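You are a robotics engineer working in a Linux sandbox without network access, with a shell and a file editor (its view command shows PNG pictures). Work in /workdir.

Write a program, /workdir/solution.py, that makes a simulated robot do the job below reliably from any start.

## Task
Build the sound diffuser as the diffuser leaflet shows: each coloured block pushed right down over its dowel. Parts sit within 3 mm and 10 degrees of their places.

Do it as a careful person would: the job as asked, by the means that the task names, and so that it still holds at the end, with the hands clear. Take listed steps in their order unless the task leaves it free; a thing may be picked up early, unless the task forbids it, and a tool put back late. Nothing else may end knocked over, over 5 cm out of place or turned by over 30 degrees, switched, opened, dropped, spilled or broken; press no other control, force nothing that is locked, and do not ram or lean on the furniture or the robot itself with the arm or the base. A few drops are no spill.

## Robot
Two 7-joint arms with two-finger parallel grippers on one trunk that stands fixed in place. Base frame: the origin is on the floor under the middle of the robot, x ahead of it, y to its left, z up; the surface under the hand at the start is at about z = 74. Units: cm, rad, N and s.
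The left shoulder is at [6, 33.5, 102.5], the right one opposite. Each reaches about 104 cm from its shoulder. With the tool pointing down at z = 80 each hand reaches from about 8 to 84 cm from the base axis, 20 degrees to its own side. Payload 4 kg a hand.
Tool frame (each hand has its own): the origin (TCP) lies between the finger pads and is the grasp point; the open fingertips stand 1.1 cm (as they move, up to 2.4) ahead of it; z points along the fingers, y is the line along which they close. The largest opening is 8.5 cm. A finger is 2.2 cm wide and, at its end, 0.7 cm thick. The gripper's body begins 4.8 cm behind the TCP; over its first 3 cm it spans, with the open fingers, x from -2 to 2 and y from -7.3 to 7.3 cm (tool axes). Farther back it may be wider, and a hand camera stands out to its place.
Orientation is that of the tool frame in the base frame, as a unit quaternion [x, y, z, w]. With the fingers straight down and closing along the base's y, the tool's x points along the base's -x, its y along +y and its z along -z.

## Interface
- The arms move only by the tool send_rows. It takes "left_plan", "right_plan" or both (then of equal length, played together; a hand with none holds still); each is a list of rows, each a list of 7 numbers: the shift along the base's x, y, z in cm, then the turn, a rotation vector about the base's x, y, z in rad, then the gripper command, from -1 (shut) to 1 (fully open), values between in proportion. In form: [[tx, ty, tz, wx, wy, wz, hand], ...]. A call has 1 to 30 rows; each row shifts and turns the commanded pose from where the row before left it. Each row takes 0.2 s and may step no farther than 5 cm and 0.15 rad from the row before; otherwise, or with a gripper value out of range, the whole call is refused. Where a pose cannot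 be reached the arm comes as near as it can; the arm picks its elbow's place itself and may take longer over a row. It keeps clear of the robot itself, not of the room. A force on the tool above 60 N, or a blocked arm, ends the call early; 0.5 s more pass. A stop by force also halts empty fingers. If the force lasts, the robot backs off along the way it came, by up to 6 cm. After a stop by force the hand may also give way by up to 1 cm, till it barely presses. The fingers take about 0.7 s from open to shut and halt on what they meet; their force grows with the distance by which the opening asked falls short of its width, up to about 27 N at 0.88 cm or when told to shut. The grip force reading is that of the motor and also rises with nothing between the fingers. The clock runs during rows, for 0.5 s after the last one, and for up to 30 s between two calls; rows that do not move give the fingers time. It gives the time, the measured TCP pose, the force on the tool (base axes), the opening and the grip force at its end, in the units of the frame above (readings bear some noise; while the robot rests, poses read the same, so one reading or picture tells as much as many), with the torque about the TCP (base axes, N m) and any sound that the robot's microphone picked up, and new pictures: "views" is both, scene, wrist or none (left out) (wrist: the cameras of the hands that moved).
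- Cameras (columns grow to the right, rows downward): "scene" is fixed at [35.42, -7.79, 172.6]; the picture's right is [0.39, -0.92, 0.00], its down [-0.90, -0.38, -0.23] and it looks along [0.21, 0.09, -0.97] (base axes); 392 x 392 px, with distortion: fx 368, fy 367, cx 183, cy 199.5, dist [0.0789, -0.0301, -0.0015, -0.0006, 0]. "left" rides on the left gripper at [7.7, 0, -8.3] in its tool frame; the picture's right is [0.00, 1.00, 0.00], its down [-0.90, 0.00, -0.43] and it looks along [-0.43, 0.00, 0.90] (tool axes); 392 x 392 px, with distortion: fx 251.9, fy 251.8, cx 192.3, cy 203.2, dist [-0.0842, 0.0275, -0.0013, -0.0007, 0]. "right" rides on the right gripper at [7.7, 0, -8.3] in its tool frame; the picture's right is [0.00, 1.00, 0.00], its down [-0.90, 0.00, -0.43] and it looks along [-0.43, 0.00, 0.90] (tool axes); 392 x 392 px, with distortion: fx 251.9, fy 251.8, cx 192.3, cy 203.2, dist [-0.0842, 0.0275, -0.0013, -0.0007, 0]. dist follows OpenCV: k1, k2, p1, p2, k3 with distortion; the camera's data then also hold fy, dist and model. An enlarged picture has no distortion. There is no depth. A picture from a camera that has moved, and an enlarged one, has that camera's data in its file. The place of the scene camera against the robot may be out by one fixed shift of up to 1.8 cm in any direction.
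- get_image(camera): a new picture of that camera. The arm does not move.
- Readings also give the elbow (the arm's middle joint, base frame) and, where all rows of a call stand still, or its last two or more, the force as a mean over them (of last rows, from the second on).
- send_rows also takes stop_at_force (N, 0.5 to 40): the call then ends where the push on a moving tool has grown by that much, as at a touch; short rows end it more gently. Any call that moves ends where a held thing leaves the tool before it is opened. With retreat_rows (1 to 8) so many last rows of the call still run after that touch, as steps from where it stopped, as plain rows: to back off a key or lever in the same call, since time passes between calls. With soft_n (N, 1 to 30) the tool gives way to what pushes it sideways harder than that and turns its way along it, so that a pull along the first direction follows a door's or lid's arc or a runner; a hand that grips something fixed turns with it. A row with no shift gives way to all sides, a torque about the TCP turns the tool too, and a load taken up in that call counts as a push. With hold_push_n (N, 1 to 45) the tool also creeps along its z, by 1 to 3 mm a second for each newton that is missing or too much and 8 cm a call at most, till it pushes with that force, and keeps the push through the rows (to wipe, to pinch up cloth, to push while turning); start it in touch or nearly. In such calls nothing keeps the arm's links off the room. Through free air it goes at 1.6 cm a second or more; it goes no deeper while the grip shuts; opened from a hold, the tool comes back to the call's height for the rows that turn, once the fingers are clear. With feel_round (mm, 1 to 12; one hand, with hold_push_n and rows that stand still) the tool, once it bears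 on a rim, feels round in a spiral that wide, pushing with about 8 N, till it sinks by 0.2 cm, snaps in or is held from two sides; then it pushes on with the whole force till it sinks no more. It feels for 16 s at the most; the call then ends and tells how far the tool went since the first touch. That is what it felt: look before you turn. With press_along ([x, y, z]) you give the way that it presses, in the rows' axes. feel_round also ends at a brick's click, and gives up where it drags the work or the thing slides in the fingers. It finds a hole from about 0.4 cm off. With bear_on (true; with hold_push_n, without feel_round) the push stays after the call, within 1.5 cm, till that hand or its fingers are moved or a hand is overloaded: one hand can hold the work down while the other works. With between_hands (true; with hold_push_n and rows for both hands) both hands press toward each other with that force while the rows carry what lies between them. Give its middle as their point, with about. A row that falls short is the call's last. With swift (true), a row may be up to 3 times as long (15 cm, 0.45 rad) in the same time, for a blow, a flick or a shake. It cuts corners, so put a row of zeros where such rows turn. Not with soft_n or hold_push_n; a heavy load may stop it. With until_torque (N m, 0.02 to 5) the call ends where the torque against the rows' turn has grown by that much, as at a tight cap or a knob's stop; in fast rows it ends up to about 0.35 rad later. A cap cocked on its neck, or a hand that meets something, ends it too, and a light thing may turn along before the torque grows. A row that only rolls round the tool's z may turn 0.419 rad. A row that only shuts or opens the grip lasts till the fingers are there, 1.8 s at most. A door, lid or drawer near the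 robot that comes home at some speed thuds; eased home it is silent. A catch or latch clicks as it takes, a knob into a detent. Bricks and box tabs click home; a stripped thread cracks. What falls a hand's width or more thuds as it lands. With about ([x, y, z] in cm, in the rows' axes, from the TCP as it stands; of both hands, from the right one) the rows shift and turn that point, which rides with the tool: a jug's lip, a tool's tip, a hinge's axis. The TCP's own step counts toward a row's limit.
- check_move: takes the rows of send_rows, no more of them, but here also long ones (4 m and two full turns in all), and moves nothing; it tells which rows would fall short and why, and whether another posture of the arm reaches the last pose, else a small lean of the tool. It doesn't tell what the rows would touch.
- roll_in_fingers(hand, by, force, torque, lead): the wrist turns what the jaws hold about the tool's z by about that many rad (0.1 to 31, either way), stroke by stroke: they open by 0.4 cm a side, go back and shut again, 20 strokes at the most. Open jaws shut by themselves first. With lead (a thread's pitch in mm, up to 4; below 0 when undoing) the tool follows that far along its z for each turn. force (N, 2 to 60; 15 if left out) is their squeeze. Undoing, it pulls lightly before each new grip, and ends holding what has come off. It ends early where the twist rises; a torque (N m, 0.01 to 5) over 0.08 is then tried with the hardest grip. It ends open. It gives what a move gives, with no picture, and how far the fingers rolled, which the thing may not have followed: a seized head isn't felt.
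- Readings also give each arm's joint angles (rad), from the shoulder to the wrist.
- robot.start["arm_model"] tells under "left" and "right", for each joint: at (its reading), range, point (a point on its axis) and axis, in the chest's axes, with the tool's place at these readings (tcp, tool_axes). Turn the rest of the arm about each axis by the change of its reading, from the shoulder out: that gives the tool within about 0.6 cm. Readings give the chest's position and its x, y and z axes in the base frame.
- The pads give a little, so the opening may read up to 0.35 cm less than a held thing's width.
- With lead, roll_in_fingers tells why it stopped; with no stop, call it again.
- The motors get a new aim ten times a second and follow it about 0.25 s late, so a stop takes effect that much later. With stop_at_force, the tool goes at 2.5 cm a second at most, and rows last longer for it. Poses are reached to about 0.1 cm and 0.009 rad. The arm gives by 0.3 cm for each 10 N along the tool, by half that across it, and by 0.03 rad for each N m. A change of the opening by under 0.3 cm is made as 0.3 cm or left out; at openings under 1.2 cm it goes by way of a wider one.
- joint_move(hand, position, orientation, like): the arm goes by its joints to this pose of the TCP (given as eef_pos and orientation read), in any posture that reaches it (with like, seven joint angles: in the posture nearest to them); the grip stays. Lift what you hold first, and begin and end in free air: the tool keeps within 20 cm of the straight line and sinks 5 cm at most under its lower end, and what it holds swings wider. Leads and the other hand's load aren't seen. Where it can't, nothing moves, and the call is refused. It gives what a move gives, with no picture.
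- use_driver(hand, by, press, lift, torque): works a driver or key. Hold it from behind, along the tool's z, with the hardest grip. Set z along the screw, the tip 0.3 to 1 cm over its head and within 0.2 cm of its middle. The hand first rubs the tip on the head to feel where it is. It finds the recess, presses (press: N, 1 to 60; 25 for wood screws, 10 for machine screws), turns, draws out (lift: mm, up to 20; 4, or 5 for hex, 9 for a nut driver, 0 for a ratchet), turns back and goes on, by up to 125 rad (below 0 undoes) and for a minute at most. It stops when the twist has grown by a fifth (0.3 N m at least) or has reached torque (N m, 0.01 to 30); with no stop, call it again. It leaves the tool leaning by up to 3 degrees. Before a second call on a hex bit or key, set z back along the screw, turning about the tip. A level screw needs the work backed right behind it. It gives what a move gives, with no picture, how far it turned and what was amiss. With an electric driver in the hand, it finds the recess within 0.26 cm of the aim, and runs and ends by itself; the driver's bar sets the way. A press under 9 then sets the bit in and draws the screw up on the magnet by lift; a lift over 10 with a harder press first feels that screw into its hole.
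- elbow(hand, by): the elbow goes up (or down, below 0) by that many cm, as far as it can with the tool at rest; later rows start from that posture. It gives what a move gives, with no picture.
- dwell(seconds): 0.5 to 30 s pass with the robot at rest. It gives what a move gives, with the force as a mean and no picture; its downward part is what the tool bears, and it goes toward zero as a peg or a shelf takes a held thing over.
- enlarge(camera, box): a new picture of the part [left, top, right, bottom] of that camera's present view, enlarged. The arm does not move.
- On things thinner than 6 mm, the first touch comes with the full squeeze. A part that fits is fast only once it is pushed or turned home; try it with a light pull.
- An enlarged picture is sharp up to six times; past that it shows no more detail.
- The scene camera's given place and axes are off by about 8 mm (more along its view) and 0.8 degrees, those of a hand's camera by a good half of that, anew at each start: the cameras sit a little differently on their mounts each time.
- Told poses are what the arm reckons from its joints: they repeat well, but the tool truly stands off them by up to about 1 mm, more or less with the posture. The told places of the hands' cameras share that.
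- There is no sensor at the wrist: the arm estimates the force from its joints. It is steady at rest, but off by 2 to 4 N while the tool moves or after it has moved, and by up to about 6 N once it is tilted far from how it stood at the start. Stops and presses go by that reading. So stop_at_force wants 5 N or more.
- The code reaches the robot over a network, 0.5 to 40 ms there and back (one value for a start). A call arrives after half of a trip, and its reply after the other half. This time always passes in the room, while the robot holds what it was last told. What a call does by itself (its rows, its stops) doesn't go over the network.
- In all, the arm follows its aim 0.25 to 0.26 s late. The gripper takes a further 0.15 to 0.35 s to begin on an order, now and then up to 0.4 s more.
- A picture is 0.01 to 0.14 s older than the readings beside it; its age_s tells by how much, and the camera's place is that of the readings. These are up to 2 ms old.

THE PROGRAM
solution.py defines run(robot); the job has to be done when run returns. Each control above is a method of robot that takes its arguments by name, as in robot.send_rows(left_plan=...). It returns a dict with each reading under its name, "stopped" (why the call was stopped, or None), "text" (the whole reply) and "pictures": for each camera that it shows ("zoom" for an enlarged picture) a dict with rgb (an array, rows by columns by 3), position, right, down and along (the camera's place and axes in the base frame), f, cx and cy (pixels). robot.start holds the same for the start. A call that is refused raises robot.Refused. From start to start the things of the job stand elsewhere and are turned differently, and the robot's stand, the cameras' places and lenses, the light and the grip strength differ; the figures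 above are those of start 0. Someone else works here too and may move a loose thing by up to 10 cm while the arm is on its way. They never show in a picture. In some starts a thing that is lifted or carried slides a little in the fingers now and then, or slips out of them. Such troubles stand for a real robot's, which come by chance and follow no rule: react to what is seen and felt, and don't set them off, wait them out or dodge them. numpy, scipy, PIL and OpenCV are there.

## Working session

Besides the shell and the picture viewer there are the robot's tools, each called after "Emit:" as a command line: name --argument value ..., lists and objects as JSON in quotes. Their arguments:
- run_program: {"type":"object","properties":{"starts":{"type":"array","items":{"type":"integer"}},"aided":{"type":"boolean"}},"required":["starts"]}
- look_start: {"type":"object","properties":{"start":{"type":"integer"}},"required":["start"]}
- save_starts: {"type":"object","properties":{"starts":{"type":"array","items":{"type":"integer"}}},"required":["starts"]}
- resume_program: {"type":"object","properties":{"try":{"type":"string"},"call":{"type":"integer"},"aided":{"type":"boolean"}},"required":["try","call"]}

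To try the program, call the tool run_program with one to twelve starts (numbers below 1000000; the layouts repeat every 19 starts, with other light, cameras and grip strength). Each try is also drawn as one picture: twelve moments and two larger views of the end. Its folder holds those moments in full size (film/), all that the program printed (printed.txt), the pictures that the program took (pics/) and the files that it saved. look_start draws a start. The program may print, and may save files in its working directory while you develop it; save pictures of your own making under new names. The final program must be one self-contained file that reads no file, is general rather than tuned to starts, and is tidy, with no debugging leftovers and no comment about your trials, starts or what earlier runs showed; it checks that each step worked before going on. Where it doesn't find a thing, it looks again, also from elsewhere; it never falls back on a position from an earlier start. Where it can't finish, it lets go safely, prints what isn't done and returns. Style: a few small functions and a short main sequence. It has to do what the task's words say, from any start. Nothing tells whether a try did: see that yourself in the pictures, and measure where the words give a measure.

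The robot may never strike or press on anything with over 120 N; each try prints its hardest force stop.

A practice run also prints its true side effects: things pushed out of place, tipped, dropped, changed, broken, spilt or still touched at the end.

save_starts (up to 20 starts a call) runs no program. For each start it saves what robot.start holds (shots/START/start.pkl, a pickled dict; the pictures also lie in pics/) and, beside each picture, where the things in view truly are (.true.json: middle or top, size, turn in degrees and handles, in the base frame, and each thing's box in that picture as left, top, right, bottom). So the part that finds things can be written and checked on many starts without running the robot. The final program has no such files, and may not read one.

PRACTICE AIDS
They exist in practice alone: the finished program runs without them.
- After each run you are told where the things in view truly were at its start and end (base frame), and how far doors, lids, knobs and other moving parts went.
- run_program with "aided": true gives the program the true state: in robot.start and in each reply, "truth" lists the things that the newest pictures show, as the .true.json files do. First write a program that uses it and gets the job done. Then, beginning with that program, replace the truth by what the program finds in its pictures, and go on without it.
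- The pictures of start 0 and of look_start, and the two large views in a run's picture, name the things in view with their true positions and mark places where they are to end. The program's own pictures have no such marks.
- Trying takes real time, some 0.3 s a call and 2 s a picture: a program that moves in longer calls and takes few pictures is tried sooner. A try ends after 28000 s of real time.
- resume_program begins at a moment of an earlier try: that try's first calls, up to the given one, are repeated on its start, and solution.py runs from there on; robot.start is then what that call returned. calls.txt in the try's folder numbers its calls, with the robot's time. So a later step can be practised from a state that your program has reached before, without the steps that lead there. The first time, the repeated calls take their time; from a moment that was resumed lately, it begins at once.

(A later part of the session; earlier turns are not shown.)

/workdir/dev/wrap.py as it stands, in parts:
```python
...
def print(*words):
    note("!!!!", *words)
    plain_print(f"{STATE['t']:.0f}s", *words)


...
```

Emit:
run_program --starts '[20,21,22,23,24,25]' --aided true

```text
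start 20: the program ran to its end; ended at 875 s after 519 calls; force stops 0; side effects: none; picture: runs/011_start20/film.png
truly, at the start (base frame, cm): diffuser backboard middle [56.1, -7.2, 75.3], turned -179.0 degrees; yellow block middle [61.3, 17.0, 75.2], turned -107.0 degrees; yellow block middle [41.8, 2.7, 75.2], turned -84.0 degrees; yellow block middle [41.0, -12.2, 75.2], turned -61.0 degrees; yellow block middle [40.2, -20.1, 75.2], turned -87.0 degrees; red block middle [65.4, 10.2, 76.5], turned -68.0 degrees; red block middle [57.8, 10.5, 76.5], turned 91.0 degrees; red block middle [58.0, -21.5, 76.5], turned -99.0 degrees; red block middle [59.9, -33.8, 76.5], turned -86.0 degrees; teal block middle [63.8, 24.1, 77.7], turned -27.0 degrees; teal block middle [76.6, 9.2, 77.7], turned -118.0 degrees; teal block middle [65.3, -22.9, 77.7], turned -95.0 degrees; teal block middle [67.1, -34.0, 77.7], turned -63.0 degrees; white block middle [83.3, 21.9, 79.0], turned 132.0 degrees; white block middle [71.0, -3.6, 79.0], turned -79.0 degrees; white block middle [73.2, -11.5, 79.0], turned -108.0 degrees
truly, at the end (base frame, cm): diffuser backboard middle [56.0, -7.1, 75.3], turned -179.0 degrees; yellow block middle [49.7, -1.6, 76.4], turned -179.0 degrees; yellow block middle [55.8, -5.2, 77.2], turned -96.0 degrees; yellow block middle [53.9, -9.9, 76.4], turned -89.0 degrees; yellow block middle [62.3, -14.0, 76.4], turned -179.0 degrees; red block middle [65.4, 10.2, 76.5], turned -68.0 degrees; red block middle [57.8, 10.5, 76.5], turned 91.0 degrees; red block middle [58.0, -21.5, 76.5], turned -99.0 degrees; red block middle [59.9, -33.8, 76.5], turned -86.0 degrees; teal block middle [63.8, 24.1, 77.7], turned -27.0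 degrees; teal block middle [76.6, 9.2, 77.7], turned -118.0 degrees; teal block middle [65.3, -22.9, 77.7], turned -95.0 degrees; teal block middle [67.1, -34.0, 77.7], turned -63.0 degrees; white block middle [83.3, 21.9, 79.0], turned 132.0 degrees; white block middle [71.0, -3.6, 79.0], turned -79.0 degrees; white block middle [73.2, -11.5, 79.0], turned -108.0 degrees
94s the yellow block slipped out of the fingers
152s the fingers missed the yellow block
251s no hand can get at the yellow block
301s no hand can get at the yellow block
372s no hand can get at the yellow block
422s no hand can get at the yellow block
478s no hand can get at the yellow block
534s no hand can get at the yellow block
583s no hand can get at the yellow block
632s no hand can get at the yellow block
688s no hand can get at the yellow block
745s no hand can get at the yellow block
801s no hand can get at the yellow block
872s no hand can get at the yellow block
875s not done: no block sits in these cells (column, row): [(0, 0), (0, 1), (0, 2), (1, 0), (1, 1), (1, 2), (1, 3), (2, 0), (2, 1), (2, 3), (3, 1), (3, 2), (3, 3)]
done 875.4 cpu 285 calls 520

start 21: the program ran to its end; ended at 312 s after 188 calls; force stops 0; side effects: none; picture: runs/011_start21/film.png
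truly, at the start (base frame, cm): diffuser backboard middle [48.2, 0.3, 75.3], turned -90.0 degrees; yellow block middle [53.1, 30.3, 75.2], turned 149.0 degrees; yellow block middle [55.5, 13.3, 75.2], turned -88.0 degrees; yellow block middle [48.5, -16.8, 75.2], turned -63.0 degrees; yellow block middle [51.5, -28.7, 75.2], turned -79.0 degrees; red block middle [49.9, 20.5, 76.5], turned 156.0 degrees; red block middle [62.6, 1.0, 76.5], turned -89.0 degrees; red block middle [68.8, -18.4, 76.5], turned -126.0 degrees; red block middle [60.7, -19.5, 76.5], turned -92.0 degrees; teal block middle [62.6, 22.0, 77.7], turned -79.0 degrees; teal block middle [67.1, 10.7, 77.7], turned -114.0 degrees; teal block middle [66.6, -5.5, 77.7], turned 161.0 degrees; teal block middle [75.8, -22.3, 77.7], turned -95.0 degrees; white block middle [74.8, 23.7, 79.0], turned -75.0 degrees; white block middle [77.0, 2.6, 79.0], turned -64.0 degrees; white block middle [75.9, -8.7, 79.0], turned -109.0 degrees
truly, at the end (base frame, cm): diffuser backboard middle [49.0, 0.6, 75.3], turned -90.0 degrees; yellow block middle [51.0, 54.0, 75.2], turned 122.0 degrees; yellow block middle [56.0, 6.7, 76.4], turned -91.0 degrees; yellow block middle [43.5, -5.7, 76.4], turned -91.0 degrees; yellow block middle [51.8, -1.6, 76.4], turned -85.0 degrees; red block middle [49.9, 20.5, 76.5], turned 156.0 degrees; red block middle [62.6, 1.0, 76.5], turned -89.0 degrees; red block middle [68.8, -18.4, 76.5], turned -126.0 degrees; red block middle [60.7, -19.5, 76.5], turned -92.0 degrees; teal block middle [62.6, 22.0, 77.7], turned -79.0 degrees; teal block middle [67.1, 10.7, 77.7], turned -114.0 degrees; teal block middle [66.6, -5.5, 77.7], turned 161.0 degrees; teal block middle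 [75.8, -22.3, 77.7], turned -95.0 degrees; white block middle [74.8, 23.7, 79.0], turned -75.0 degrees; white block middle [77.0, 2.6, 79.0], turned -64.0 degrees; white block middle [75.9, -8.7, 79.0], turned -109.0 degrees
234s the yellow block does not go over its dowel
312s Traceback (most recent call last):
  File "solution.py", line 1403, in run
    plain_run(Proxy(robot))
    ~~~~~~~~~^^^^^^^^^^^^^^
  File "solution.py", line 1309, in run
    take_stock(bench)
    ~~~~~~~~~~^^^^^^^
  File "solution.py", line 977, in take_stock
    survey(bench, spot, bench.due_cells())
    ~~~~~~^^^^^^^^^^^^^^^^^^^^^^^^^^^^^^^^
  File "solution.py", line 943, in survey
    doubtful = {block: score for block, score in recheck_blocks(bench, views, spot).items() if score < 0.7}
                                                 ~~~~~~~~~~~~~~^^^^^^^^^^^^^^^^^^^^
  File "solution.py", line 916, in recheck_blocks
    if np.linalg.norm((block.pose[:3, 3] - spot)[:2]) < 15:
                       ~~~~~~~~~~~~~~~~~~^~~~~~
ValueError: operands could not be broadcast together with shapes (3,) (2,) 

done 312.4 cpu 44 calls 189

start 22: the program ran to its end; ended at 1338 s after 832 calls; force stops 0; side effects: none; picture: runs/011_start22/film.png
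truly, at the start (base frame, cm): diffuser backboard middle [68.5, -10.3, 75.3], turned -179.0 degrees; yellow block middle [55.2, 15.9, 75.2], turned -112.0 degrees; yellow block middle [56.0, 6.0, 75.2], turned -90.0 degrees; yellow block middle [55.2, -24.9, 75.2], turned -94.0 degrees; yellow block middle [51.1, -35.5, 75.2], turned 116.0 degrees; red block middle [62.9, 15.4, 76.5], turned -88.0 degrees; red block middle [54.7, -8.6, 76.5], turned -109.0 degrees; red block middle [62.2, -25.5, 76.5], turned -86.0 degrees; red block middle [64.6, -34.4, 76.5], turned -111.0 degrees; teal block middle [70.3, 13.3, 77.7], turned -84.0 degrees; teal block middle [70.0, 5.9, 77.7], turned -92.0 degrees; teal block middle [72.1, -24.3, 77.7], turned -88.0 degrees; teal block middle [72.4, -37.1, 77.7], turned 10.0 degrees; white block middle [74.8, 20.5, 79.0], turned 28.0 degrees; white block middle [82.0, 3.7, 79.0], turned -91.0 degrees; white block middle [82.7, -22.1, 79.0], turned -63.0 degrees
truly, at the end (base frame, cm): diffuser backboard middle [68.5, -10.3, 75.3], turned -179.0 degrees; yellow block middle [62.2, -4.9, 76.4], turned -89.0 degrees; yellow block middle [70.5, -8.9, 76.4], turned -90.0 degrees; yellow block middle [74.8, -17.1, 76.4], turned -89.0 degrees; yellow block middle [66.4, -13.1, 76.4], turned -179.0 degrees; red block middle [74.6, -4.7, 77.7], turned -89.0 degrees; red block middle [66.4, -8.9, 77.7], turned -89.0 degrees; red block middle [62.3, -17.3, 77.7], turned -89.0 degrees; red block middle [70.5, -13.0, 77.7], turned -179.0 degrees; teal block middle [66.3, -4.8, 78.9], turned -89.0 degrees; teal block middle [74.7, -8.8, 78.9], turned -87.0 degrees; teal block middle [62.3, -13.1, 78.9], turned -89.0 degrees; teal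 block middle [70.6, -17.2, 78.9], turned 91.0 degrees; white block middle [74.0, 31.2, 76.2], turned 3.0 degrees; white block middle [62.3, -9.0, 80.2], turned -179.0 degrees; white block middle [66.5, -17.3, 80.2], turned 1.0 degrees
113s the yellow block slipped out of the fingers
252s the yellow block slipped out of the fingers
374s the red block slipped out of the fingers
632s the teal block slipped out of the fingers
686s the white block slipped out of the fingers
825s the fingers met something above the white block
888s the fingers met something above the white block
951s the fingers met something above the white block
1015s the fingers met something above the white block
1078s the fingers met something above the white block
1141s the fingers met something above the white block
1206s the fingers met something above the white block
1269s the fingers met something above the white block
1330s the fingers met something above the white block
1338s not done: no block sits in these cells (column, row): [(0, 2), (1, 0)]
done 1338.2 cpu 190 calls 833

start 23: the program ran to its end; ended at 861 s after 510 calls; force stops 0; side effects: none; picture: runs/011_start23/film.png
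truly, at the start (base frame, cm): diffuser backboard middle [67.2, -1.5, 75.3], turned 174.0 degrees; yellow block middle [50.8, 25.6, 75.2], turned -72.0 degrees; yellow block middle [50.9, 15.9, 75.2], turned -101.0 degrees; yellow block middle [46.4, -11.3, 75.2], turned -81.0 degrees; yellow block middle [47.4, -24.0, 75.2], turned -138.0 degrees; red block middle [60.3, 25.1, 76.5], turned -142.0 degrees; red block middle [49.4, 3.0, 76.5], turned -84.0 degrees; red block middle [58.7, -16.7, 76.5], turned -85.0 degrees; red block middle [60.4, -26.9, 76.5], turned -94.0 degrees; teal block middle [67.8, 23.8, 77.7], turned -103.0 degrees; teal block middle [65.5, 15.5, 77.7], turned -102.0 degrees; teal block middle [66.0, -16.4, 77.7], turned -120.0 degrees; teal block middle [66.6, -29.5, 77.7], turned -108.0 degrees; white block middle [75.0, 23.3, 79.0], turned -110.0 degrees; white block middle [77.2, 14.7, 79.0], turned -87.0 degrees; white block middle [75.8, -16.3, 79.0], turned -101.0 degrees
truly, at the end (base frame, cm): diffuser backboard middle [67.0, -1.4, 75.3], turned 175.0 degrees; yellow block middle [61.3, 4.7, 76.4], turned -96.0 degrees; yellow block middle [69.3, -0.2, 76.4], turned -97.0 degrees; yellow block middle [72.6, -8.9, 76.4], turned -96.0 degrees; yellow block middle [64.7, -4.0, 76.4], turned -96.0 degrees; red block middle [73.7, 3.5, 77.7], turned 174.0 degrees; red block middle [65.1, 0.2, 77.7], turned -96.0 degrees; red block middle [60.2, -7.7, 77.7], turned -96.0 degrees; red block middle [68.9, -4.4, 77.7], turned -96.0 degrees; teal block middle [73.3, -0.6, 78.9], turned -96.0 degrees; teal block middle [65.5, 4.2, 78.9], turned -96.0 degrees; teal block middle [60.6, -3.6, 78.9], turned -96.0 degrees; teal block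 middle [68.4, -8.5, 78.9], turned -96.0 degrees; white block middle [82.4, 24.0, 76.0], turned -48.0 degrees; white block middle [69.6, 3.9, 80.2], turned -95.0 degrees; white block middle [69.8, -15.9, 76.0], turned -62.0 degrees
265s the red block slipped out of the fingers
313s the left hand did not get where it should: None
477s the fingers missed the teal block
532s the teal block slipped out of the fingers
618s the white block slipped out of the fingers
672s the white block slipped out of the fingers
765s the white block slipped out of the fingers
861s Traceback (most recent call last):
  File "solution.py", line 1403, in run
    plain_run(Proxy(robot))
    ~~~~~~~~~^^^^^^^^^^^^^^
  File "solution.py", line 1309, in run
    take_stock(bench)
    ~~~~~~~~~~^^^^^^^
  File "solution.py", line 977, in take_stock
    survey(bench, spot, bench.due_cells())
    ~~~~~~^^^^^^^^^^^^^^^^^^^^^^^^^^^^^^^^
  File "solution.py", line 943, in survey
    doubtful = {block: score for block, score in recheck_blocks(bench, views, spot).items() if score < 0.7}
                                                 ~~~~~~~~~~~~~~^^^^^^^^^^^^^^^^^^^^
  File "solution.py", line 916, in recheck_blocks
    if np.linalg.norm((block.pose[:3, 3] - spot)[:2]) < 15:
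                       ~~~~~~~~~~~~~~~~~~^~~~~~
ValueError: operands could not be broadcast together with shapes (3,) (2,) 

done 860.6 cpu 159 calls 511

start 24: the program ran to its end; ended at 902 s after 495 calls; force stops 0; side effects: none; picture: runs/011_start24/film.png
truly, at the start (base frame, cm): diffuser backboard middle [72.7, -2.7, 75.3], turned 87.0 degrees; yellow block middle [38.5, 13.2, 75.2], turned -97.0 degrees; yellow block middle [49.5, 8.2, 75.2], turned -4.0 degrees; yellow block middle [40.8, -9.9, 75.2], turned -75.0 degrees; yellow block middle [48.7, -30.2, 75.2], turned 154.0 degrees; red block middle [57.4, 28.8, 76.5], turned -128.0 degrees; red block middle [58.8, 16.0, 76.5], turned -89.0 degrees; red block middle [55.9, -9.8, 76.5], turned -91.0 degrees; red block middle [58.0, -22.1, 76.5], turned -87.0 degrees; teal block middle [70.2, 25.0, 77.7], turned -94.0 degrees; teal block middle [65.7, 16.4, 77.7], turned -116.0 degrees; teal block middle [65.4, -16.4, 77.7], turned -96.0 degrees; teal block middle [67.4, -27.8, 77.7], turned -65.0 degrees; white block middle [76.8, 21.1, 79.0], turned 171.0 degrees; white block middle [73.9, 14.6, 79.0], turned -101.0 degrees; white block middle [75.1, -17.3, 79.0], turned -121.0 degrees
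truly, at the end (base frame, cm): diffuser backboard middle [72.5, -2.4, 75.3], turned 87.0 degrees; yellow block middle [69.9, -0.2, 76.4], turned -94.0 degrees; yellow block middle [78.4, 3.5, 76.4], turned -4.0 degrees; yellow block middle [73.8, -4.6, 76.4], turned -94.0 degrees; yellow block middle [65.2, -8.2, 76.4], turned 86.0 degrees; red block middle [66.0, 4.2, 77.7], turned 176.0 degrees; red block middle [74.0, -0.5, 77.7], turned -93.0 degrees; red block middle [69.6, -4.4, 77.7], turned -94.0 degrees; red block middle [77.7, -9.0, 77.7], turned -91.0 degrees; teal block middle [70.1, 4.0, 78.9], turned -94.0 degrees; teal block middle [78.1, -0.7, 78.9], turned -94.0 degrees; teal block middle [65.5, -4.1, 78.9], turned -93.0 degrees; teal block middle [73.6, -8.8, 78.9], turned -3.0 degrees; white block middle [74.3, 3.7, 80.2], turned 177.0 degrees; white block middle [65.8, 0.0, 80.2], turned -93.0 degrees; white block middle [77.9, -4.9, 80.2], turned -94.0 degrees
275s the yellow block does not go over its dowel
366s the left hand did not get where it should: None
640s the teal block slipped out of the fingers
902s the diffuser is built
done 902.2 cpu 90 calls 496

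start 25: the program ran to its end; ended at 616 s after 365 calls; force stops 0; side effects: none; picture: runs/011_start25/film.png
truly, at the start (base frame, cm): diffuser backboard middle [64.0, -1.3, 75.3], turned 175.0 degrees; yellow block middle [42.2, 21.9, 75.2], turned -15.0 degrees; yellow block middle [50.1, 16.8, 75.2], turned -95.0 degrees; yellow block middle [47.9, -8.4, 75.2], turned -66.0 degrees; yellow block middle [50.0, -34.2, 75.2], turned -43.0 degrees; red block middle [58.6, 22.7, 76.5], turned -80.0 degrees; red block middle [47.0, 3.9, 76.5], turned -72.0 degrees; red block middle [59.0, -16.8, 76.5], turned -83.0 degrees; red block middle [49.5, -23.4, 76.5], turned -97.0 degrees; teal block middle [66.5, 24.0, 77.7], turned -104.0 degrees; teal block middle [66.4, 15.9, 77.7], turned -94.0 degrees; teal block middle [65.6, -17.5, 77.7], turned -95.0 degrees; teal block middle [67.6, -24.4, 77.7], turned -94.0 degrees; white block middle [78.7, 27.0, 79.0], turned -137.0 degrees; white block middle [74.3, 14.6, 79.0], turned -115.0 degrees; white block middle [78.1, -19.4, 79.0], turned -92.0 degrees
truly, at the end (base frame, cm): diffuser backboard middle [64.0, -1.2, 75.3], turned 175.0 degrees; yellow block middle [58.3, 4.9, 76.4], turned -6.0 degrees; yellow block middle [66.2, -0.1, 76.4], turned -95.0 degrees; yellow block middle [61.7, -3.8, 76.4], turned -96.0 degrees; yellow block middle [69.5, -8.7, 76.4], turned -96.0 degrees; red block middle [70.7, 3.7, 77.7], turned -96.0 degrees; red block middle [62.0, 0.3, 77.7], turned -96.0 degrees; red block middle [65.8, -4.2, 77.7], turned -96.0 degrees; red block middle [57.1, -7.6, 77.7], turned -96.0 degrees; teal block middle [62.4, 4.4, 78.9], turned 174.0 degrees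; teal block middle [70.3, -0.5, 78.9], turned -95.0 degrees; teal block middle [65.4, -8.3, 78.9], turned -6.0 degrees; teal block middle [57.5, -3.4, 78.9], turned -6.0 degrees; white block middle [66.6, 4.1, 80.2], turned 174.0 degrees; white block middle [57.9, 0.7, 80.2], turned 175.0 degrees; white block middle [69.9, -4.6, 80.2], turned -96.0 degrees
408s the white block slipped out of the fingers
616s the diffuser is built
done 616.3 cpu 67 calls 366
```

```bash
cd /workdir; grep -v "recheck\| hole " runs/011_start21/notes.txt | awk '$2>140' | cut -c1-165 | head -60
```

```text
 109  154.9 load [-0.051  0.023 -0.056  0.     0.01  -0.   ] s0.54 v0.78 at [46.55  2.36 84.09] 0.1 | y [-0.75 -0.04  0.79] tilt90
 109  154.9 board [ 0.175  0.022 -0.005] s0.85 v0.69 at [48.12  0.28 75.19] -90.3 | d [ 0.02 -0.02 -0.11] tilt0
 111  160.4 lowered 2.93 [ 0.089  0.007 -4.747 -0.003 -0.008  0.002]
 114  162.5 load [-0.014  0.013 -0.014  0.001 -0.002 -0.   ] s0.50 v0.75 at [46.72  2.38 80.61] -0.2 | y [-0.78 -0.02  0.81] tilt91
 114  162.5 board [-0.014 -0.     0.   ] s0.77 v0.79 at [48.11  0.28 75.2 ] -90.3 | d [ 0.01 -0.02 -0.1 ] tilt0
 116  165.6 lowered 2.95 [ 0.069  0.031 -1.206  0.001  0.003  0.002]
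 119  167.7 load [ 0.041 -0.027  0.02  -0.    -0.001  0.   ] s0.50 v0.75 at [46.78  2.38 80.58] -0.2 | y [-0.72 -0.02  0.78] tilt91
 119  167.7 board [-0.041 -0.025 -0.   ] s0.77 v0.77 at [48.06  0.26 75.2 ] -90.3 | d [-0.04 -0.04 -0.1 ] tilt0
 121  170.7 lowered 2.93 [ 0.024 -0.003 -1.177  0.003  0.003  0.003]
 123  189.0 felt 2.88 [-0.026  0.057 -1.227 -0.001 -0.011  0.001]
 126  191.1 load [-0.925  0.074  1.018  0.     0.024 -0.   ] s0.56 v0.75 at [47.95  2.46 80.51] -0.2 | y [0.75 0.06 0.71] tilt88
 126  191.1 board [-0.014  0.011 -0.   ] s0.75 v0.81 at [48.05  0.27 75.2 ] -90.3 | d [-0.05 -0.03 -0.1 ] tilt0
 128  193.0 load [ 0.023  0.028  0.039 -0.     0.031  0.   ] s0.61 v0.80 at [46.68  2.43 80.52] -0.7 | y [0.68 0.03 0.72] tilt89
 128  193.0 board [ 0.02  -0.005  0.001] s0.73 v0.83 at [48.07  0.26 75.22] -90.3 | d [-0.03 -0.04 -0.08] tilt0
 130  196.1 lowered 2.86 [-0.031  0.017 -1.285 -0.004  0.002 -0.006]
 132  214.2 felt 2.76 [-0.251 -0.173 -1.385 -0.001 -0.006 -0.072]
 135  216.3 load [-0.107 -0.008 -0.009 -0.    -0.058  0.   ] s0.64 v0.77 at [46.56  2.18 80.49] -3.4 | y [ 0.66 -0.02  0.79] tilt94
 135  216.3 board [ 0.17   0.091 -0.003] s0.71 v0.86 at [48.24  0.36 75.2 ] -90.5 | d [-0.06 -0.04 -0.1 ] tilt0
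 137  219.3 lowered 2.87 [-0.115 -0.045 -1.01   0.005 -0.002 -0.035]
 138  233.2    STOP stopped in row 2 (left hand): it sank and bears again, or is held from two sides; the commanded pose is now th
 139  234.2 felt 1.47 [-0.525 -0.375 -2.41   0.    -0.007 -0.059]
 139  234.2 !!!! the yellow block does not go over its dowel
 142  240.9    SOUND heard: thud
 142  240.9    STOP stopped in row 18 (left hand): the held thing left the tool; the commanded pose is now the measured one
 147  243.9 scene board s0.91 v1.00 at [48.88  0.56 75.18] -90.4 | d [-0.12 -0.04 -0.12] tilt0
 150  252.5 board [ 0.078 -0.15  -0.006] s0.80 v1.00 at [49.04  0.5  75.19] -90.7 | d [ 0.04 -0.1  -0.11] tilt0
 152  255.4 found red lean 0 s0.88 v1.00 at [49.8  20.67 76.5 ] 66.5 | r [-0.1   0.17  0.  ] tilt0
 152  255.4 found red lean 0 s0.88 v1.00 at [ 68.84 -18.42  76.5 ] 55.0 | r [ 0.04 -0.02 -0.  ] tilt0
 152  255.4 found red lean 0 s0.88 v1.00 at [ 60.66 -19.45  76.5 ] 87.0 | r [-0.04  0.05 -0.  ] tilt0
 152  255.4 found red lean 0 s0.84 v1.00 at [62.63  1.11 76.5 ] 90.5 | r [ 0.03  0.11 -0.  ] tilt0
 152  255.4 found teal lean 0 s0.91 v1.00 at [67.07 10.89 77.75] 64.9 | t [-0.03  0.19  0.05] tilt0
 152  255.4 found teal lean 0 s0.90 v1.00 at [ 75.82 -22.31  77.75] 84.8 | t [ 0.02 -0.01  0.05] tilt0
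 152  255.4 found teal lean 0 s0.89 v1.00 at [62.57 22.26 77.75] 11.9 | t [-0.03  0.26  0.05] tilt0
 152  255.4 found teal lean 0 s0.88 v1.00 at [66.56 -5.43 77.75] 71.6 | t [-0.04  0.07  0.05] tilt0
 152  255.4 found white lean 0 s0.84 v1.00 at [74.91 23.9  79.  ] 14.7 | w [ 0.11  0.2  -0.  ] tilt0
 152  255.4 found white lean 0 s0.83 v1.00 at [77.05  2.72 79.  ] 22.5 | w [ 0.05  0.12 -0.  ] tilt0
 152  255.4 found white lean 0 s0.82 v1.00 at [75.86 -8.64 79.  ] 71.2 | w [-0.04  0.06  0.  ] tilt0
 152  255.4 found white lean 0 s0.67 v1.00 at [ 74.31 -31.21  79.  ] 24.3 | t [-1.49 -8.91  1.3 ] tilt0
 152  255.4 found white lean 90 s0.46 v1.00 at [85.19 48.65 76.  ] 33.9 | w [10.39 24.95 -3.  ] tilt0
 152  255.4 found white lean 90 s0.45 v1.00 at [85.37 49.45 76.  ] -160.1 | w [10.57 25.75 -3.  ] tilt0
 152  255.4 found white lean 0 s0.44 v1.00 at [85.49 46.43 79.  ] 14.3 | w [10.69 22.73  0.  ] tilt0
 152  255.4 found white lean 0 s0.43 v1.00 at [85.49 46.42 79.  ] 14.4 | w [10.69 22.72  0.  ] tilt0
 164  270.1 cell (1, 1) [-0.021 -0.046  0.026 -0.    -0.     0.031] s0.00 v0.96 at [47.65  2.56 76.48] -88.9 | y [-4.15  4.16  0.08] tilt0
 176  291.2 cell (1, 1) [ 0.042 -0.008  0.002  0.    -0.    -0.004] s0.01 v0.93 at [47.72  2.6  76.45] -90.9 | y [-4.08  4.2   0.05] tilt0
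 188  312.4 cell (1, 1) [-0.081 -0.09  -0.032  0.    -0.    -0.008] s0.01 v0.96 at [47.59  2.52 76.42] -91.2 | y [-4.21  4.12  0.02] tilt0
 188  312.4 !!!! Traceback (most recent call last):
    survey(bench, spot, bench.due_cells())
    if np.linalg.norm((block.pose[:3, 3] - spot)[:2]) < 15:
ValueError: operands could not be broadcast together with shapes (3,) (2,) 
```

```bash
cd /workdir; grep -v "recheck\| hole " runs/011_start24/notes.txt | awk '$2>170 && $2<380' | cut -c1-165 | head -60
```

```text
 108  175.8 load [ 0.126  0.072  0.042 -0.    -0.006  0.001] s0.34 v0.85 at [65.14 -8.69 85.29] -93.6 | y [-0.06  0.81  0.79] tilt90
 108  175.8 board [ 0.152 -0.038  0.001] s0.92 v0.18 at [72.56 -2.65 75.2 ] 86.7 | d [ 0.06 -0.05 -0.1 ] tilt0
 110  182.9 lowered 2.91 [ 0.09  -0.049 -5.952  0.001 -0.008 -0.005]
 112  184.3 load [ 0.002 -0.007 -0.008 -0.     0.007 -0.   ] s0.46 v0.82 at [65.34 -8.55 79.36] -93.6 | y [-0.06  0.75  0.76] tilt91
 112  184.3 board [-0.029 -0.015  0.001] s0.91 v0.10 at [72.53 -2.67 75.2 ] 86.8 | d [ 0.03 -0.07 -0.1 ] tilt0
 114  186.7 lowered 2.93 [ 0.04   0.021  0.023 -0.003 -0.001  0.001]
 116  188.1 load [-0.021 -0.017  0.011 -0.    -0.003  0.   ] s0.44 v0.85 at [65.28 -8.52 79.36] -93.2 | y [-0.02  0.78  0.76] tilt90
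 116  188.1 board [-0.016  0.01  -0.006] s0.95 v0.10 at [72.51 -2.66 75.21] 86.4 | d [ 0.01 -0.06 -0.09] tilt0
 118  190.5 lowered 2.9 [ 0.01  -0.011 -0.01   0.001 -0.001 -0.003]
 120  208.8 felt 2.86 [ 0.05  -0.011 -0.05  -0.007  0.002 -0.004]
 122  210.2 load [-0.01   0.005  0.019  0.    -0.001 -0.   ] s0.45 v0.80 at [65.29 -8.33 79.3 ] -93.3 | y [-0.01  0.67  0.7 ] tilt87
 122  210.2 board [0.064 0.015 0.001] s0.92 v0.11 at [72.58 -2.64 75.21] 86.5 | d [ 0.08 -0.04 -0.09] tilt0
 124  212.6 lowered 2.85 [ 0.024  0.136  0.004  0.003 -0.005  0.001]
 126  230.9 felt 2.83 [-0.046  0.056 -0.016 -0.01  -0.005  0.001]
 128  232.3 load [ 0.003  0.031  0.001 -0.     0.001  0.   ] s0.46 v0.82 at [65.16 -8.42 79.3 ] -93.3 | y [-0.04  0.68  0.7 ] tilt87
 128  232.3 board [-0.036  0.034 -0.003] s0.94 v0.10 at [72.54 -2.61 75.2 ] 86.3 | d [ 0.04 -0.01 -0.1 ] tilt0
 130  234.7 lowered 2.84 [-0.056  0.037  0.004 -0.008 -0.002  0.005]
 132  252.9 felt 2.81 [-0.116  0.017 -0.026 -0.007 -0.     0.001]
 134  254.4 load [ 0.031  0.017 -0.003  0.     0.001 -0.   ] s0.47 v0.85 at [65.11 -8.33 79.29] -93.5 | y [-0.09  0.67  0.69] tilt87
 134  254.4 board [0.001 0.054 0.001] s0.94 v0.10 at [72.54 -2.55 75.21] 86.4 | d [ 0.04  0.05 -0.09] tilt0
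 136  256.8 lowered 2.86 [-0.038  0.131  0.027  0.001  0.003  0.   ]
 138  275.1 felt 2.83 [-0.008  0.051 -0.003 -0.007  0.002  0.001]
 138  275.1 !!!! the yellow block does not go over its dowel
 144  283.0 scene board s0.87 v1.00 at [72.75 -2.6  75.16] 86.7 | d [ 0.15 -0.1  -0.14] tilt0
 146  292.3 load [-0.051 -0.038  0.003  0.     0.    -0.   ] s0.28 v0.85 at [ 38.19  -7.89 101.21] -149.8 | y [0.59 0.41 0.71] tilt87
 157  320.2 scene board s0.87 v1.00 at [72.76 -2.6  75.15] 86.7 | d [ 0.16 -0.1  -0.15] tilt0
 160  329.0 board [-0.073 -0.201 -0.   ] s0.82 v1.00 at [72.71 -2.68 75.19] 86.6 | d [ 0.11 -0.18 -0.11] tilt0
 162  332.4 found yellow lean 90 s0.78 v1.00 at [37.75 -8.42 76.  ] -161.8 | y [ 0.05 -0.02 -0.  ] tilt90
 162  332.4 found red lean 0 s0.88 v1.00 at [57.59 28.9  76.5 ] 52.2 | r [0.19 0.1  0.  ] tilt0
 162  332.4 found red lean 0 s0.83 v1.00 at [59.02 16.04 76.5 ] 0.4 | r [ 0.22  0.04 -0.  ] tilt0
 162  332.4 found red lean 0 s0.81 v1.00 at [ 58.14 -22.15  76.5 ] 2.0 | r [ 0.14 -0.05  0.  ] tilt0
 162  332.4 found red lean 0 s0.79 v1.00 at [56.02 -9.91 76.5 ] -0.9 | r [ 0.12 -0.11 -0.  ] tilt0
 162  332.4 found teal lean 0 s0.90 v1.00 at [70.47 25.08 77.75] -4.8 | t [0.27 0.08 0.05] tilt0
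 162  332.4 found teal lean 0 s0.88 v1.00 at [65.98 16.52 77.75] 63.8 | t [0.28 0.12 0.05] tilt0
 162  332.4 found teal lean 0 s0.87 v1.00 at [ 67.58 -27.92  77.75] 25.1 | t [ 0.18 -0.12  0.05] tilt0
 162  332.4 found teal lean 0 s0.87 v1.00 at [ 65.61 -16.42  77.75] -5.1 | t [ 0.21 -0.02  0.05] tilt0
 162  332.4 found white lean 0 s0.83 v1.00 at [ 75.26 -17.37  79.  ] 59.2 | w [ 0.16 -0.07 -0.  ] tilt0
 162  332.4 found white lean 0 s0.78 v1.00 at [ 77.42 -26.68  79.  ] 20.2 | w [ 2.32 -9.38 -0.  ] tilt0
 162  332.4 found white lean 0 s0.72 v1.00 at [74.1  14.66 79.  ] 78.1 | w [0.2  0.06 0.  ] tilt0
 162  332.4 found white lean 0 s0.61 v1.00 at [77.03 21.14 79.  ] -8.9 | w [0.23 0.04 0.  ] tilt0
 162  332.4 found white lean 90 s0.49 v1.00 at [85.33 49.19 76.  ] 6.3 | t [15.13 24.19 -1.7 ] tilt0
 162  332.4 found white lean 0 s0.44 v1.00 at [85.95 47.04 79.  ] 28.6 | t [15.75 22.04  1.3 ] tilt0
 162  332.4 found white lean 0 s0.44 v1.00 at [85.9  46.98 79.  ] 28.5 | t [15.7  21.98  1.3 ] tilt0
 174  349.3 cell (0, 3) [ 0.09   0.155 -0.052 -0.     0.     0.001] s0.02 v1.00 at [65.49 -8.37 76.4 ] 86.7 | t [ 0.09  8.03 -1.3 ] tilt0
 175  349.3    CHECK right hand would fall short: row 4, 5 (row 4: joint 4 at its end (1 is at the shoulder); short by 11.6 cm and 0.541 rad; another posture of the 
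 176  349.3    CHECK right hand would fall short: row 2, 3 (row 2: joint 4 at its end (1 is at the shoulder); short by 15.3 cm and 0.262 rad; another posture of the 
 180  361.0 end yellow s0.93 v1.00 at [37.73 -8.39 75.98] 26.3 | y [ 0.03  0.01 -0.02] tilt90
 180  361.0 MOVE left yellow (0, 3) 15.8 45
 182  365.6 !!!! the left hand did not get where it should: None
 189  372.7 scene board s0.87 v1.00 at [72.76 -2.6  75.15] 86.7 | d [ 0.16 -0.1  -0.15] tilt0
```

```bash
cd /workdir; awk '$2>128 && $2<156' runs/011_start21/notes.txt | cut -c1-165; echo;  awk '$2>155 && $2<177' runs/011_start24/notes.txt | cut -c1-165; python - <<'E'
import pickle
for s,a,b in ((21,101,110),(24,99,109)):
    L=pickle.load(open(f'runs/011_start{s}/log.pkl','rb'))
    for i in range(a,b):
        n,args,r=L[i]
        k=[k for k in args if k.endswith('_plan')]
        side=k[0][:-5] if k else None
        print(i,n,len(args[k[0]]) if k else '',args[k[0]][-1][6] if k else '',r.get('time_s'),r.get(f'{side}_eef_pos'),r.get(f'{side}_opening'),r.get(f'{side}_grasp_force'),(r.get('stopped') or '')[:50],[(t['centre'],t['tilt']) for t in r.get('truth',[]) if t['name'].startswith('yel') and t['tilt']>3])
E
```

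```text
  94  128.8 lowered 0.01 [ 0.031  0.027 -2.386 -0.004 -0.002  0.001]
  98  133.1 board [-0.026  0.005  0.001] s0.84 v0.95 at [47.94  0.26 75.22] -90.0 | d [-0.16 -0.04 -0.08] tilt0
  98  133.1 cell (2, 2) [ 0.027  0.001 -0.107 -0.    -0.001 -0.004] s0.94 v1.00 at [50.76 -1.83 76.34] -90.3 | y [-0.14 -0.03 -0.06] tilt0
  98  133.1 MOVE left yellow (1, 1) 12.6 45
 102  140.1 recheck yellow [ 0.58  0.28 -0.02] s0.63 v1.00 at [53.64 30.9  76.  ] -99.8 | y [0.54 0.6  0.8 ] tilt0
 102  140.1 recheck red [-0.02 -0.05 -0.  ] s0.95 v1.00 at [49.94 20.49 76.5 ] 65.8 | r [ 0.04 -0.01  0.  ] tilt0
 102  140.1 recheck teal [ 0.11 -0.29 -0.  ] s0.94 v1.00 at [62.67 21.97 77.75] 11.5 | t [ 0.07 -0.03  0.05] tilt0
 109  154.9 load [-0.051  0.023 -0.056  0.     0.01  -0.   ] s0.54 v0.78 at [46.55  2.36 84.09] 0.1 | y [-0.75 -0.04  0.79] tilt90
 109  154.9 board [ 0.175  0.022 -0.005] s0.85 v0.69 at [48.12  0.28 75.19] -90.3 | d [ 0.02 -0.02 -0.11] tilt0

 100  158.5 recheck yellow [-0.64  0.41 -0.01] s0.59 v1.00 at [ 47.98 -29.76  76.  ] -109.9 | y [-0.72  0.44  0.8 ] tilt0
 100  158.5 recheck red [-0.06  0.1   0.01] s0.95 v1.00 at [ 58.08 -22.06  76.5 ] 2.7 | r [ 0.08  0.04 -0.  ] tilt0
 108  175.8 load [ 0.126  0.072  0.042 -0.    -0.006  0.001] s0.34 v0.85 at [65.14 -8.69 85.29] -93.6 | y [-0.06  0.81  0.79] tilt90
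 108  175.8 board [ 0.152 -0.038  0.001] s0.92 v0.18 at [72.56 -2.65 75.2 ] 86.7 | d [ 0.06 -0.05 -0.1 ] tilt0
101 send_rows 6 0.20491071428571442 138.6 [53.84, 32.08, 90.03] 5.08 0.0  []
102 send_rows 1 0.20491071428571442 140.1 [53.82, 32.04, 89.93] 5.08 0.1  []
103 send_rows 1 0.20491071428571442 141.4 [54.47, 32.33, 89.93] 5.08 0.0  []
104 send_rows 3 0.20491071428571442 142.5 [54.54, 32.27, 80.39] 5.08 0.0  []
105 send_rows 11 0.20491071428571442 145.2 [54.49, 32.34, 77.33] 5.08 0.2  []
106 send_rows 5 -1.0 147.3 [54.49, 32.33, 77.33] 4.0 34.8  []
107 send_rows 4 -1.0 148.7 [54.45, 32.38, 85.74] 4.0 35.9  []
108 send_rows 25 -1.0 154.2 [45.22, 2.34, 85.72] 4.0 35.5  [([47.3, 2.4, 83.3], 90)]
109 send_rows 1 -1.0 154.9 [45.21, 2.33, 85.72] 4.0 35.9  [([47.3, 2.4, 83.3], 90)]
99 send_rows 10 0.20491071428571442 157.1 [47.21, -29.39, 89.99] 5.13 0.0  []
100 send_rows 1 0.20491071428571442 158.5 [47.1, -29.44, 89.99] 5.13 0.2  []
101 send_rows 1 0.20491071428571442 159.6 [46.45, -29.02, 90.01] 5.13 0.1  []
102 send_rows 3 0.20491071428571442 160.7 [46.46, -29.0, 80.4] 5.13 0.0  []
103 send_rows 11 0.20491071428571442 163.5 [46.46, -29.02, 77.32] 5.13 0.1  []
104 send_rows 5 -1.0 165.4 [46.48, -29.01, 77.35] 4.0 27.4  []
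105 send_rows 4 -1.0 166.7 [46.47, -28.98, 87.03] 4.0 27.8  []
106 send_rows 30 -1.0 174.0 [63.58, -9.21, 86.87] 4.0 27.7  [([63.2, -11.0, 84.2], 82)]
107 send_rows 3 -1.0 175.1 [65.31, -7.22, 86.94] 4.0 27.7  [([65.2, -9.5, 84.5], 90)]
108 send_rows 1 -1.0 175.8 [65.3, -7.23, 86.93] 4.0 26.9  [([65.2, -9.5, 84.5], 90)]
```

```bash
cd /workdir; for s in 21 24; do awk '$2<110' runs/011_start$s/notes.txt | grep "yellow" | grep -v "recheck\|load" | cut -c1-165; echo; done; grep -h "found yellow" runs/009*/notes.txt runs/010*/notes.txt runs/011*/notes.txt | awk '{print $6,$NF}' | sort | uniq -c;  grep -h "recheck" runs/009*/notes.txt runs/010*/notes.txt | grep "v1.00\|v0.[6-9]" | tr -d '[]' | awk '{print $4,substr($8,2,3)}' | sort | uniq -c | awk '{printf "%s %s:%s  ",$2,$3,$1}'
```

```text
  42   54.2 found yellow lean 0 s0.84 v1.00 at [ 51.4  -28.68  75.25] 10.9 | y [-0.1   0.02  0.05] tilt0
  42   54.2 found yellow lean 90 s0.83 v1.00 at [53.06 30.62 76.  ] 24.0 | y [-0.04  0.32  0.8 ] tilt0
  42   54.2 found yellow lean 0 s0.81 v1.00 at [55.46 13.48 75.25] 1.8 | y [-0.04  0.18  0.05] tilt0
  42   54.2 found yellow lean 0 s0.76 v1.00 at [ 48.4  -16.8   75.25] 27.7 | y [-0.1   0.    0.05] tilt0
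  45   60.0 end yellow s0.76 v1.00 at [53.13 30.25 75.23] -10.5 | y [ 0.03 -0.05  0.03] tilt0
  45   60.0 hole yellow 1 0.348 0.68
  45   60.0 MOVE left yellow (0, 3) 0.3 0
  48   62.9 hole yellow 1 0.068 0.94
  61   81.5 MOVE left yellow (3, 0) 0.7 0
  64   84.5 hole yellow 1 0.03 0.94
  81  107.6 MOVE right yellow (2, 2) 1.6 0

  42   56.6 found yellow lean 0 s0.83 v1.00 at [40.95 -9.97 75.25] 16.5 | y [ 0.15 -0.07  0.05] tilt0
  42   56.6 found yellow lean 0 s0.82 v1.00 at [38.68 13.21 75.25] -7.1 | y [0.18 0.01 0.05] tilt0
  42   56.6 found yellow lean 90 s0.77 v1.00 at [ 48.61 -30.17  76.  ] -132.8 | y [-0.09  0.03  0.8 ] tilt0
  42   56.6 found yellow lean 0 s0.72 v1.00 at [49.63  8.22 75.25] -4.7 | y [0.13 0.02 0.05] tilt0
  47   65.9 end yellow s0.82 v1.00 at [ 48.51 -30.05  75.36] -22.0 | y [-0.19  0.15  0.16] tilt0
  47   65.9 hole yellow 1 0.077 0.63
  47   65.9 MOVE left yellow (2, 2) 2.6 10
  50   69.6 hole yellow 1 0.022 0.91
  63   91.8 MOVE right yellow (1, 1) 3.5 10
  67  100.8 hole yellow 1 0.04 0.91

    120 0 tilt0
      1 25 tilt28
     12 26 tilt28
      2 90 tilt0
      2 90 tilt90
red 0.8:68  red 0.9:152  teal 0.8:93  teal 0.9:181  white 0.2:13  white 0.3:8  white 0.4:5  white 0.5:12  white 0.6:6  white 0.7:27  white 0.8:139  white 0.9:58  yellow 0.8:20  yellow 0.9:89  
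```

```bash
cd /workdir; grep -v "recheck\| hole \|found.* lean 0 " runs/011_start22/notes.txt | awk '$2>670 && $2<900' | cut -c1-165 | grep -v " cell \|found white lean 90 s0.4" | head -40; python - <<'E'
import pickle,numpy as np,cv2
for s,ns in ((24,(181,182)),(23,None)):
    L=pickle.load(open(f'runs/011_start{s}/log.pkl','rb'))
    if ns is None:
        n=[int(l.split()[0]) for l in open(f'runs/011_start{s}/notes.txt') if 'did not get' in l][0]; ns=(n-2,n-1,n)
    for i in ns:
        n,args,r=L[i]
        k=[k for k in args if k.endswith('_plan')][0]
        print(s,i,n,len(args[k]),np.array(args[k]).sum(0).round(2)); print('   ',r['text'][:520].replace('\n',' | '))
E
```

```text
 410  685.6    SOUND heard: thud
 410  685.6    STOP CHAOS: the held thing left the tool
 410  685.6 !!!! the white block slipped out of the fingers
 417  693.5 scene board s0.86 v1.00 at [ 68.38 -10.41  75.14] -179.3 | d [-0.12 -0.11 -0.16] tilt0
 420  704.2 board [-0.074 -0.029  0.   ] s0.83 v1.00 at [ 68.39 -10.41  75.17] -179.3 | d [-0.11 -0.11 -0.13] tilt0
 422  707.2 found white lean 90 s0.65 v0.53 at [74.86 31.51 76.  ] 19.6 | w [ 0.86  0.31 -0.2 ] tilt93
 437  729.0 end white s0.85 v1.00 at [73.85 31.24 76.16] -82.6 | w [-0.15  0.04 -0.04] tilt93
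 440  732.5 end white s0.79 v1.00 at [73.84 31.24 76.23] -77.1 | w [-0.16  0.04  0.03] tilt93
 443  735.8 end white s0.92 v1.00 at [73.92 31.4  76.48] -39.9 | w [-0.08  0.2   0.28] tilt93
 446  739.2 end white s0.88 v1.00 at [73.84 31.31 76.31] -95.2 | w [-0.16  0.11  0.11] tilt93
 446  739.2 MOVE left white (1, 0) 5.7 30
 447  739.2    CHECK left hand would fall short: row 1, 2, 3, 4, 5 (row 1: joint 4 at its end (1 is at the shoulder); short by 3.4 cm and 0.279 rad; another posture 
 447  739.2 MOVE right white (2, 3) 7.9 20
 458  760.7 load [ 0.025 -0.084  0.014  0.002  0.006  0.001] s0.78 v0.93 at [ 66.28 -17.38  88.57] 90.7 | w [-0.02 -0.08 -0.03] tilt1
 458  760.7 board [ 0.006  0.042 -0.002] s0.82 v0.89 at [ 68.39 -10.37  75.18] -179.4 | d [-0.11 -0.07 -0.12] tilt0
 460  767.7 lowered 1.16 [ 0.079  0.015 -7.232 -0.001  0.002  0.001]
 463  770.3 load [-0.008  0.003 -0.028  0.002 -0.011  0.   ] s0.78 v0.91 at [ 66.39 -17.37  88.61] 90.7 | w [-0.01 -0.17  0.01] tilt1
 463  770.3 board [ 0.005 -0.014  0.   ] s0.82 v0.89 at [ 68.4  -10.38  75.19] -179.4 | d [-0.1  -0.08 -0.11] tilt0
 465  778.1 lowered 0.03 [ 0.054 -0.014 -8.366 -0.006 -0.002  0.001]
 469  782.4 board [0.001 0.022 0.   ] s0.80 v0.87 at [ 68.4  -10.36  75.19] -179.4 | d [-0.1  -0.06 -0.11] tilt0
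 469  782.4 MOVE left white (3, 1) 10.6 30
 480  803.2 load [ 0.043  0.147  0.001  0.001 -0.009 -0.   ] s0.82 v0.82 at [62.06 -9.09 88.56] -89.1 | w [-0.14  0.11 -0.04] tilt0
 480  803.2 board [-0.08   0.171  0.   ] s0.74 v0.55 at [ 68.32 -10.19  75.19] -179.4 | d [-0.18  0.11 -0.11] tilt0
 482  811.1 lowered -0.0 [ 0.078 -0.016 -8.411  0.003  0.004  0.005]
 486  815.2 board [-0.014  0.021  0.   ] s0.81 v0.65 at [ 68.31 -10.17  75.19] -179.3 | d [-0.19  0.13 -0.11] tilt0
 486  815.2 MOVE left white (1, 0) 13.8 45
 492  824.8 !!!! the fingers met something above the white block
 499  832.2 scene board s0.85 v1.00 at [ 68.36 -10.41  75.17] -179.4 | d [-0.14 -0.11 -0.13] tilt0
 502  843.0 board [-0.052 -0.008 -0.   ] s0.82 v1.00 at [ 68.39 -10.4   75.18] -179.4 | d [-0.11 -0.1  -0.12] tilt0
 504  846.6 found white lean 90 s0.62 v0.56 at [74.1  31.44 76.  ] -27.8 | w [ 0.1   0.24 -0.2 ] tilt93
 519  867.3 end white s0.84 v1.00 at [73.86 31.2  76.12] -78.7 | w [-0.14  0.   -0.08] tilt93
 522  870.8 end white s0.82 v1.00 at [73.86 31.24 76.08] -78.2 | w [-0.14  0.04 -0.12] tilt93
 525  874.0 end white s0.88 v1.00 at [73.85 31.23 76.12] -83.3 | w [-0.15  0.03 -0.08] tilt93
 528  877.7 end white s0.85 v1.00 at [73.85 31.2  76.16] -96.2 | w [-0.15  0.   -0.04] tilt93
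 528  877.7 MOVE left white (1, 0) 13.7 45
 534  887.5 !!!! the fingers met something above the white block
 541  895.6 scene board s0.85 v1.00 at [ 68.36 -10.41  75.17] -179.4 | d [-0.14 -0.11 -0.13] tilt0
24 181 check_move 12 [ 37.13   7.06 -13.82  -0.44  -1.31   1.8   12.  ]
    every row is in reach
24 182 send_rows 30 [10.84  6.72 -1.96  0.22 -0.18  3.96  6.15]
    time_s: 365.6 | left_eef_pos: [34.5, -10.57, 90.89] | left_orientation: [0.771, -0.565, -0.281, -0.083] | left_force: [-0.1, -1.2, 2.1] | left_ft_torque: [-0.18, 0.07, -0.19] | left_opening: 5.13 | left_grasp_force: 0.0 | left_joint angles: [0.939, 1.143, -0.143, 0.548, 0.072, 2.047, 0.241] | left_elbow: [28.99, 2.5, 120.0] | left hand out of reach, approached as far as the arm can: row 18 (row 18: joint 6 at its end (1 is at the shoulder); short by 0.4 cm and 0.122 rad) | right_eef_pos: [35.9, -41.96, 103.0] | right_orientation: [0.434
23 189 send_rows 1 [0. 0. 0. 0. 0. 0. 1.]
    time_s: 300.4 | left_eef_pos: [69.47, 5.47, 99.05] | left_orientation: [0.996, -0.029, 0.082, 0.035] | left_force: [-2.4, -1.1, 0.2] | left_mean force: [-2.39, -1.14, 0.2] | left_ft_torque: [0.09, -0.38, 0.08] | left_opening: 8.53 | left_grasp_force: 0.1 | left_joint angles: [0.23, 0.935, -0.607, 0.679, 0.508, 1.442, -0.541] | left_elbow: [38.91, 25.89, 127.8] | right_eef_pos: [36.09, -41.98, 103.11] | right_orientation: [0.437, 0.9, 0.0, -0.001] | right_force: [1.9, 0.9, 0.4] | right_mean force: [1.97, 0.78, 0.31] | right_ft_torque: [-0.17, 
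23 190 check_move 8 [  4.02  -1.9  -18.26   0.35  -0.3   -3.17   8.  ]
    every row is in reach
23 191 send_rows 23 [ 4.83 -0.7  -9.01  0.22 -0.14 -3.19  4.71]
    time_s: 313.1 | left_eef_pos: [70.89, 5.34, 96.02] | left_orientation: [0.851, -0.524, 0.022, 0.01] | left_force: [-2.4, 1.6, 1.0] | left_ft_torque: [-0.24, -0.41, -0.08] | left_opening: 5.13 | left_grasp_force: 0.1 | left_joint angles: [0.384, 1.229, -0.625, 0.035, 0.59, 1.843, 0.689] | left_elbow: [42.91, 18.8, 116.91] | left hand out of reach, approached as far as the arm can: row 8 (row 8: joint 4 at its end (1 is at the shoulder); short by 0.3 cm and 0.07 rad) | right_eef_pos: [36.08, -41.99, 103.11] | right_orientation: [0.437, 0.
```

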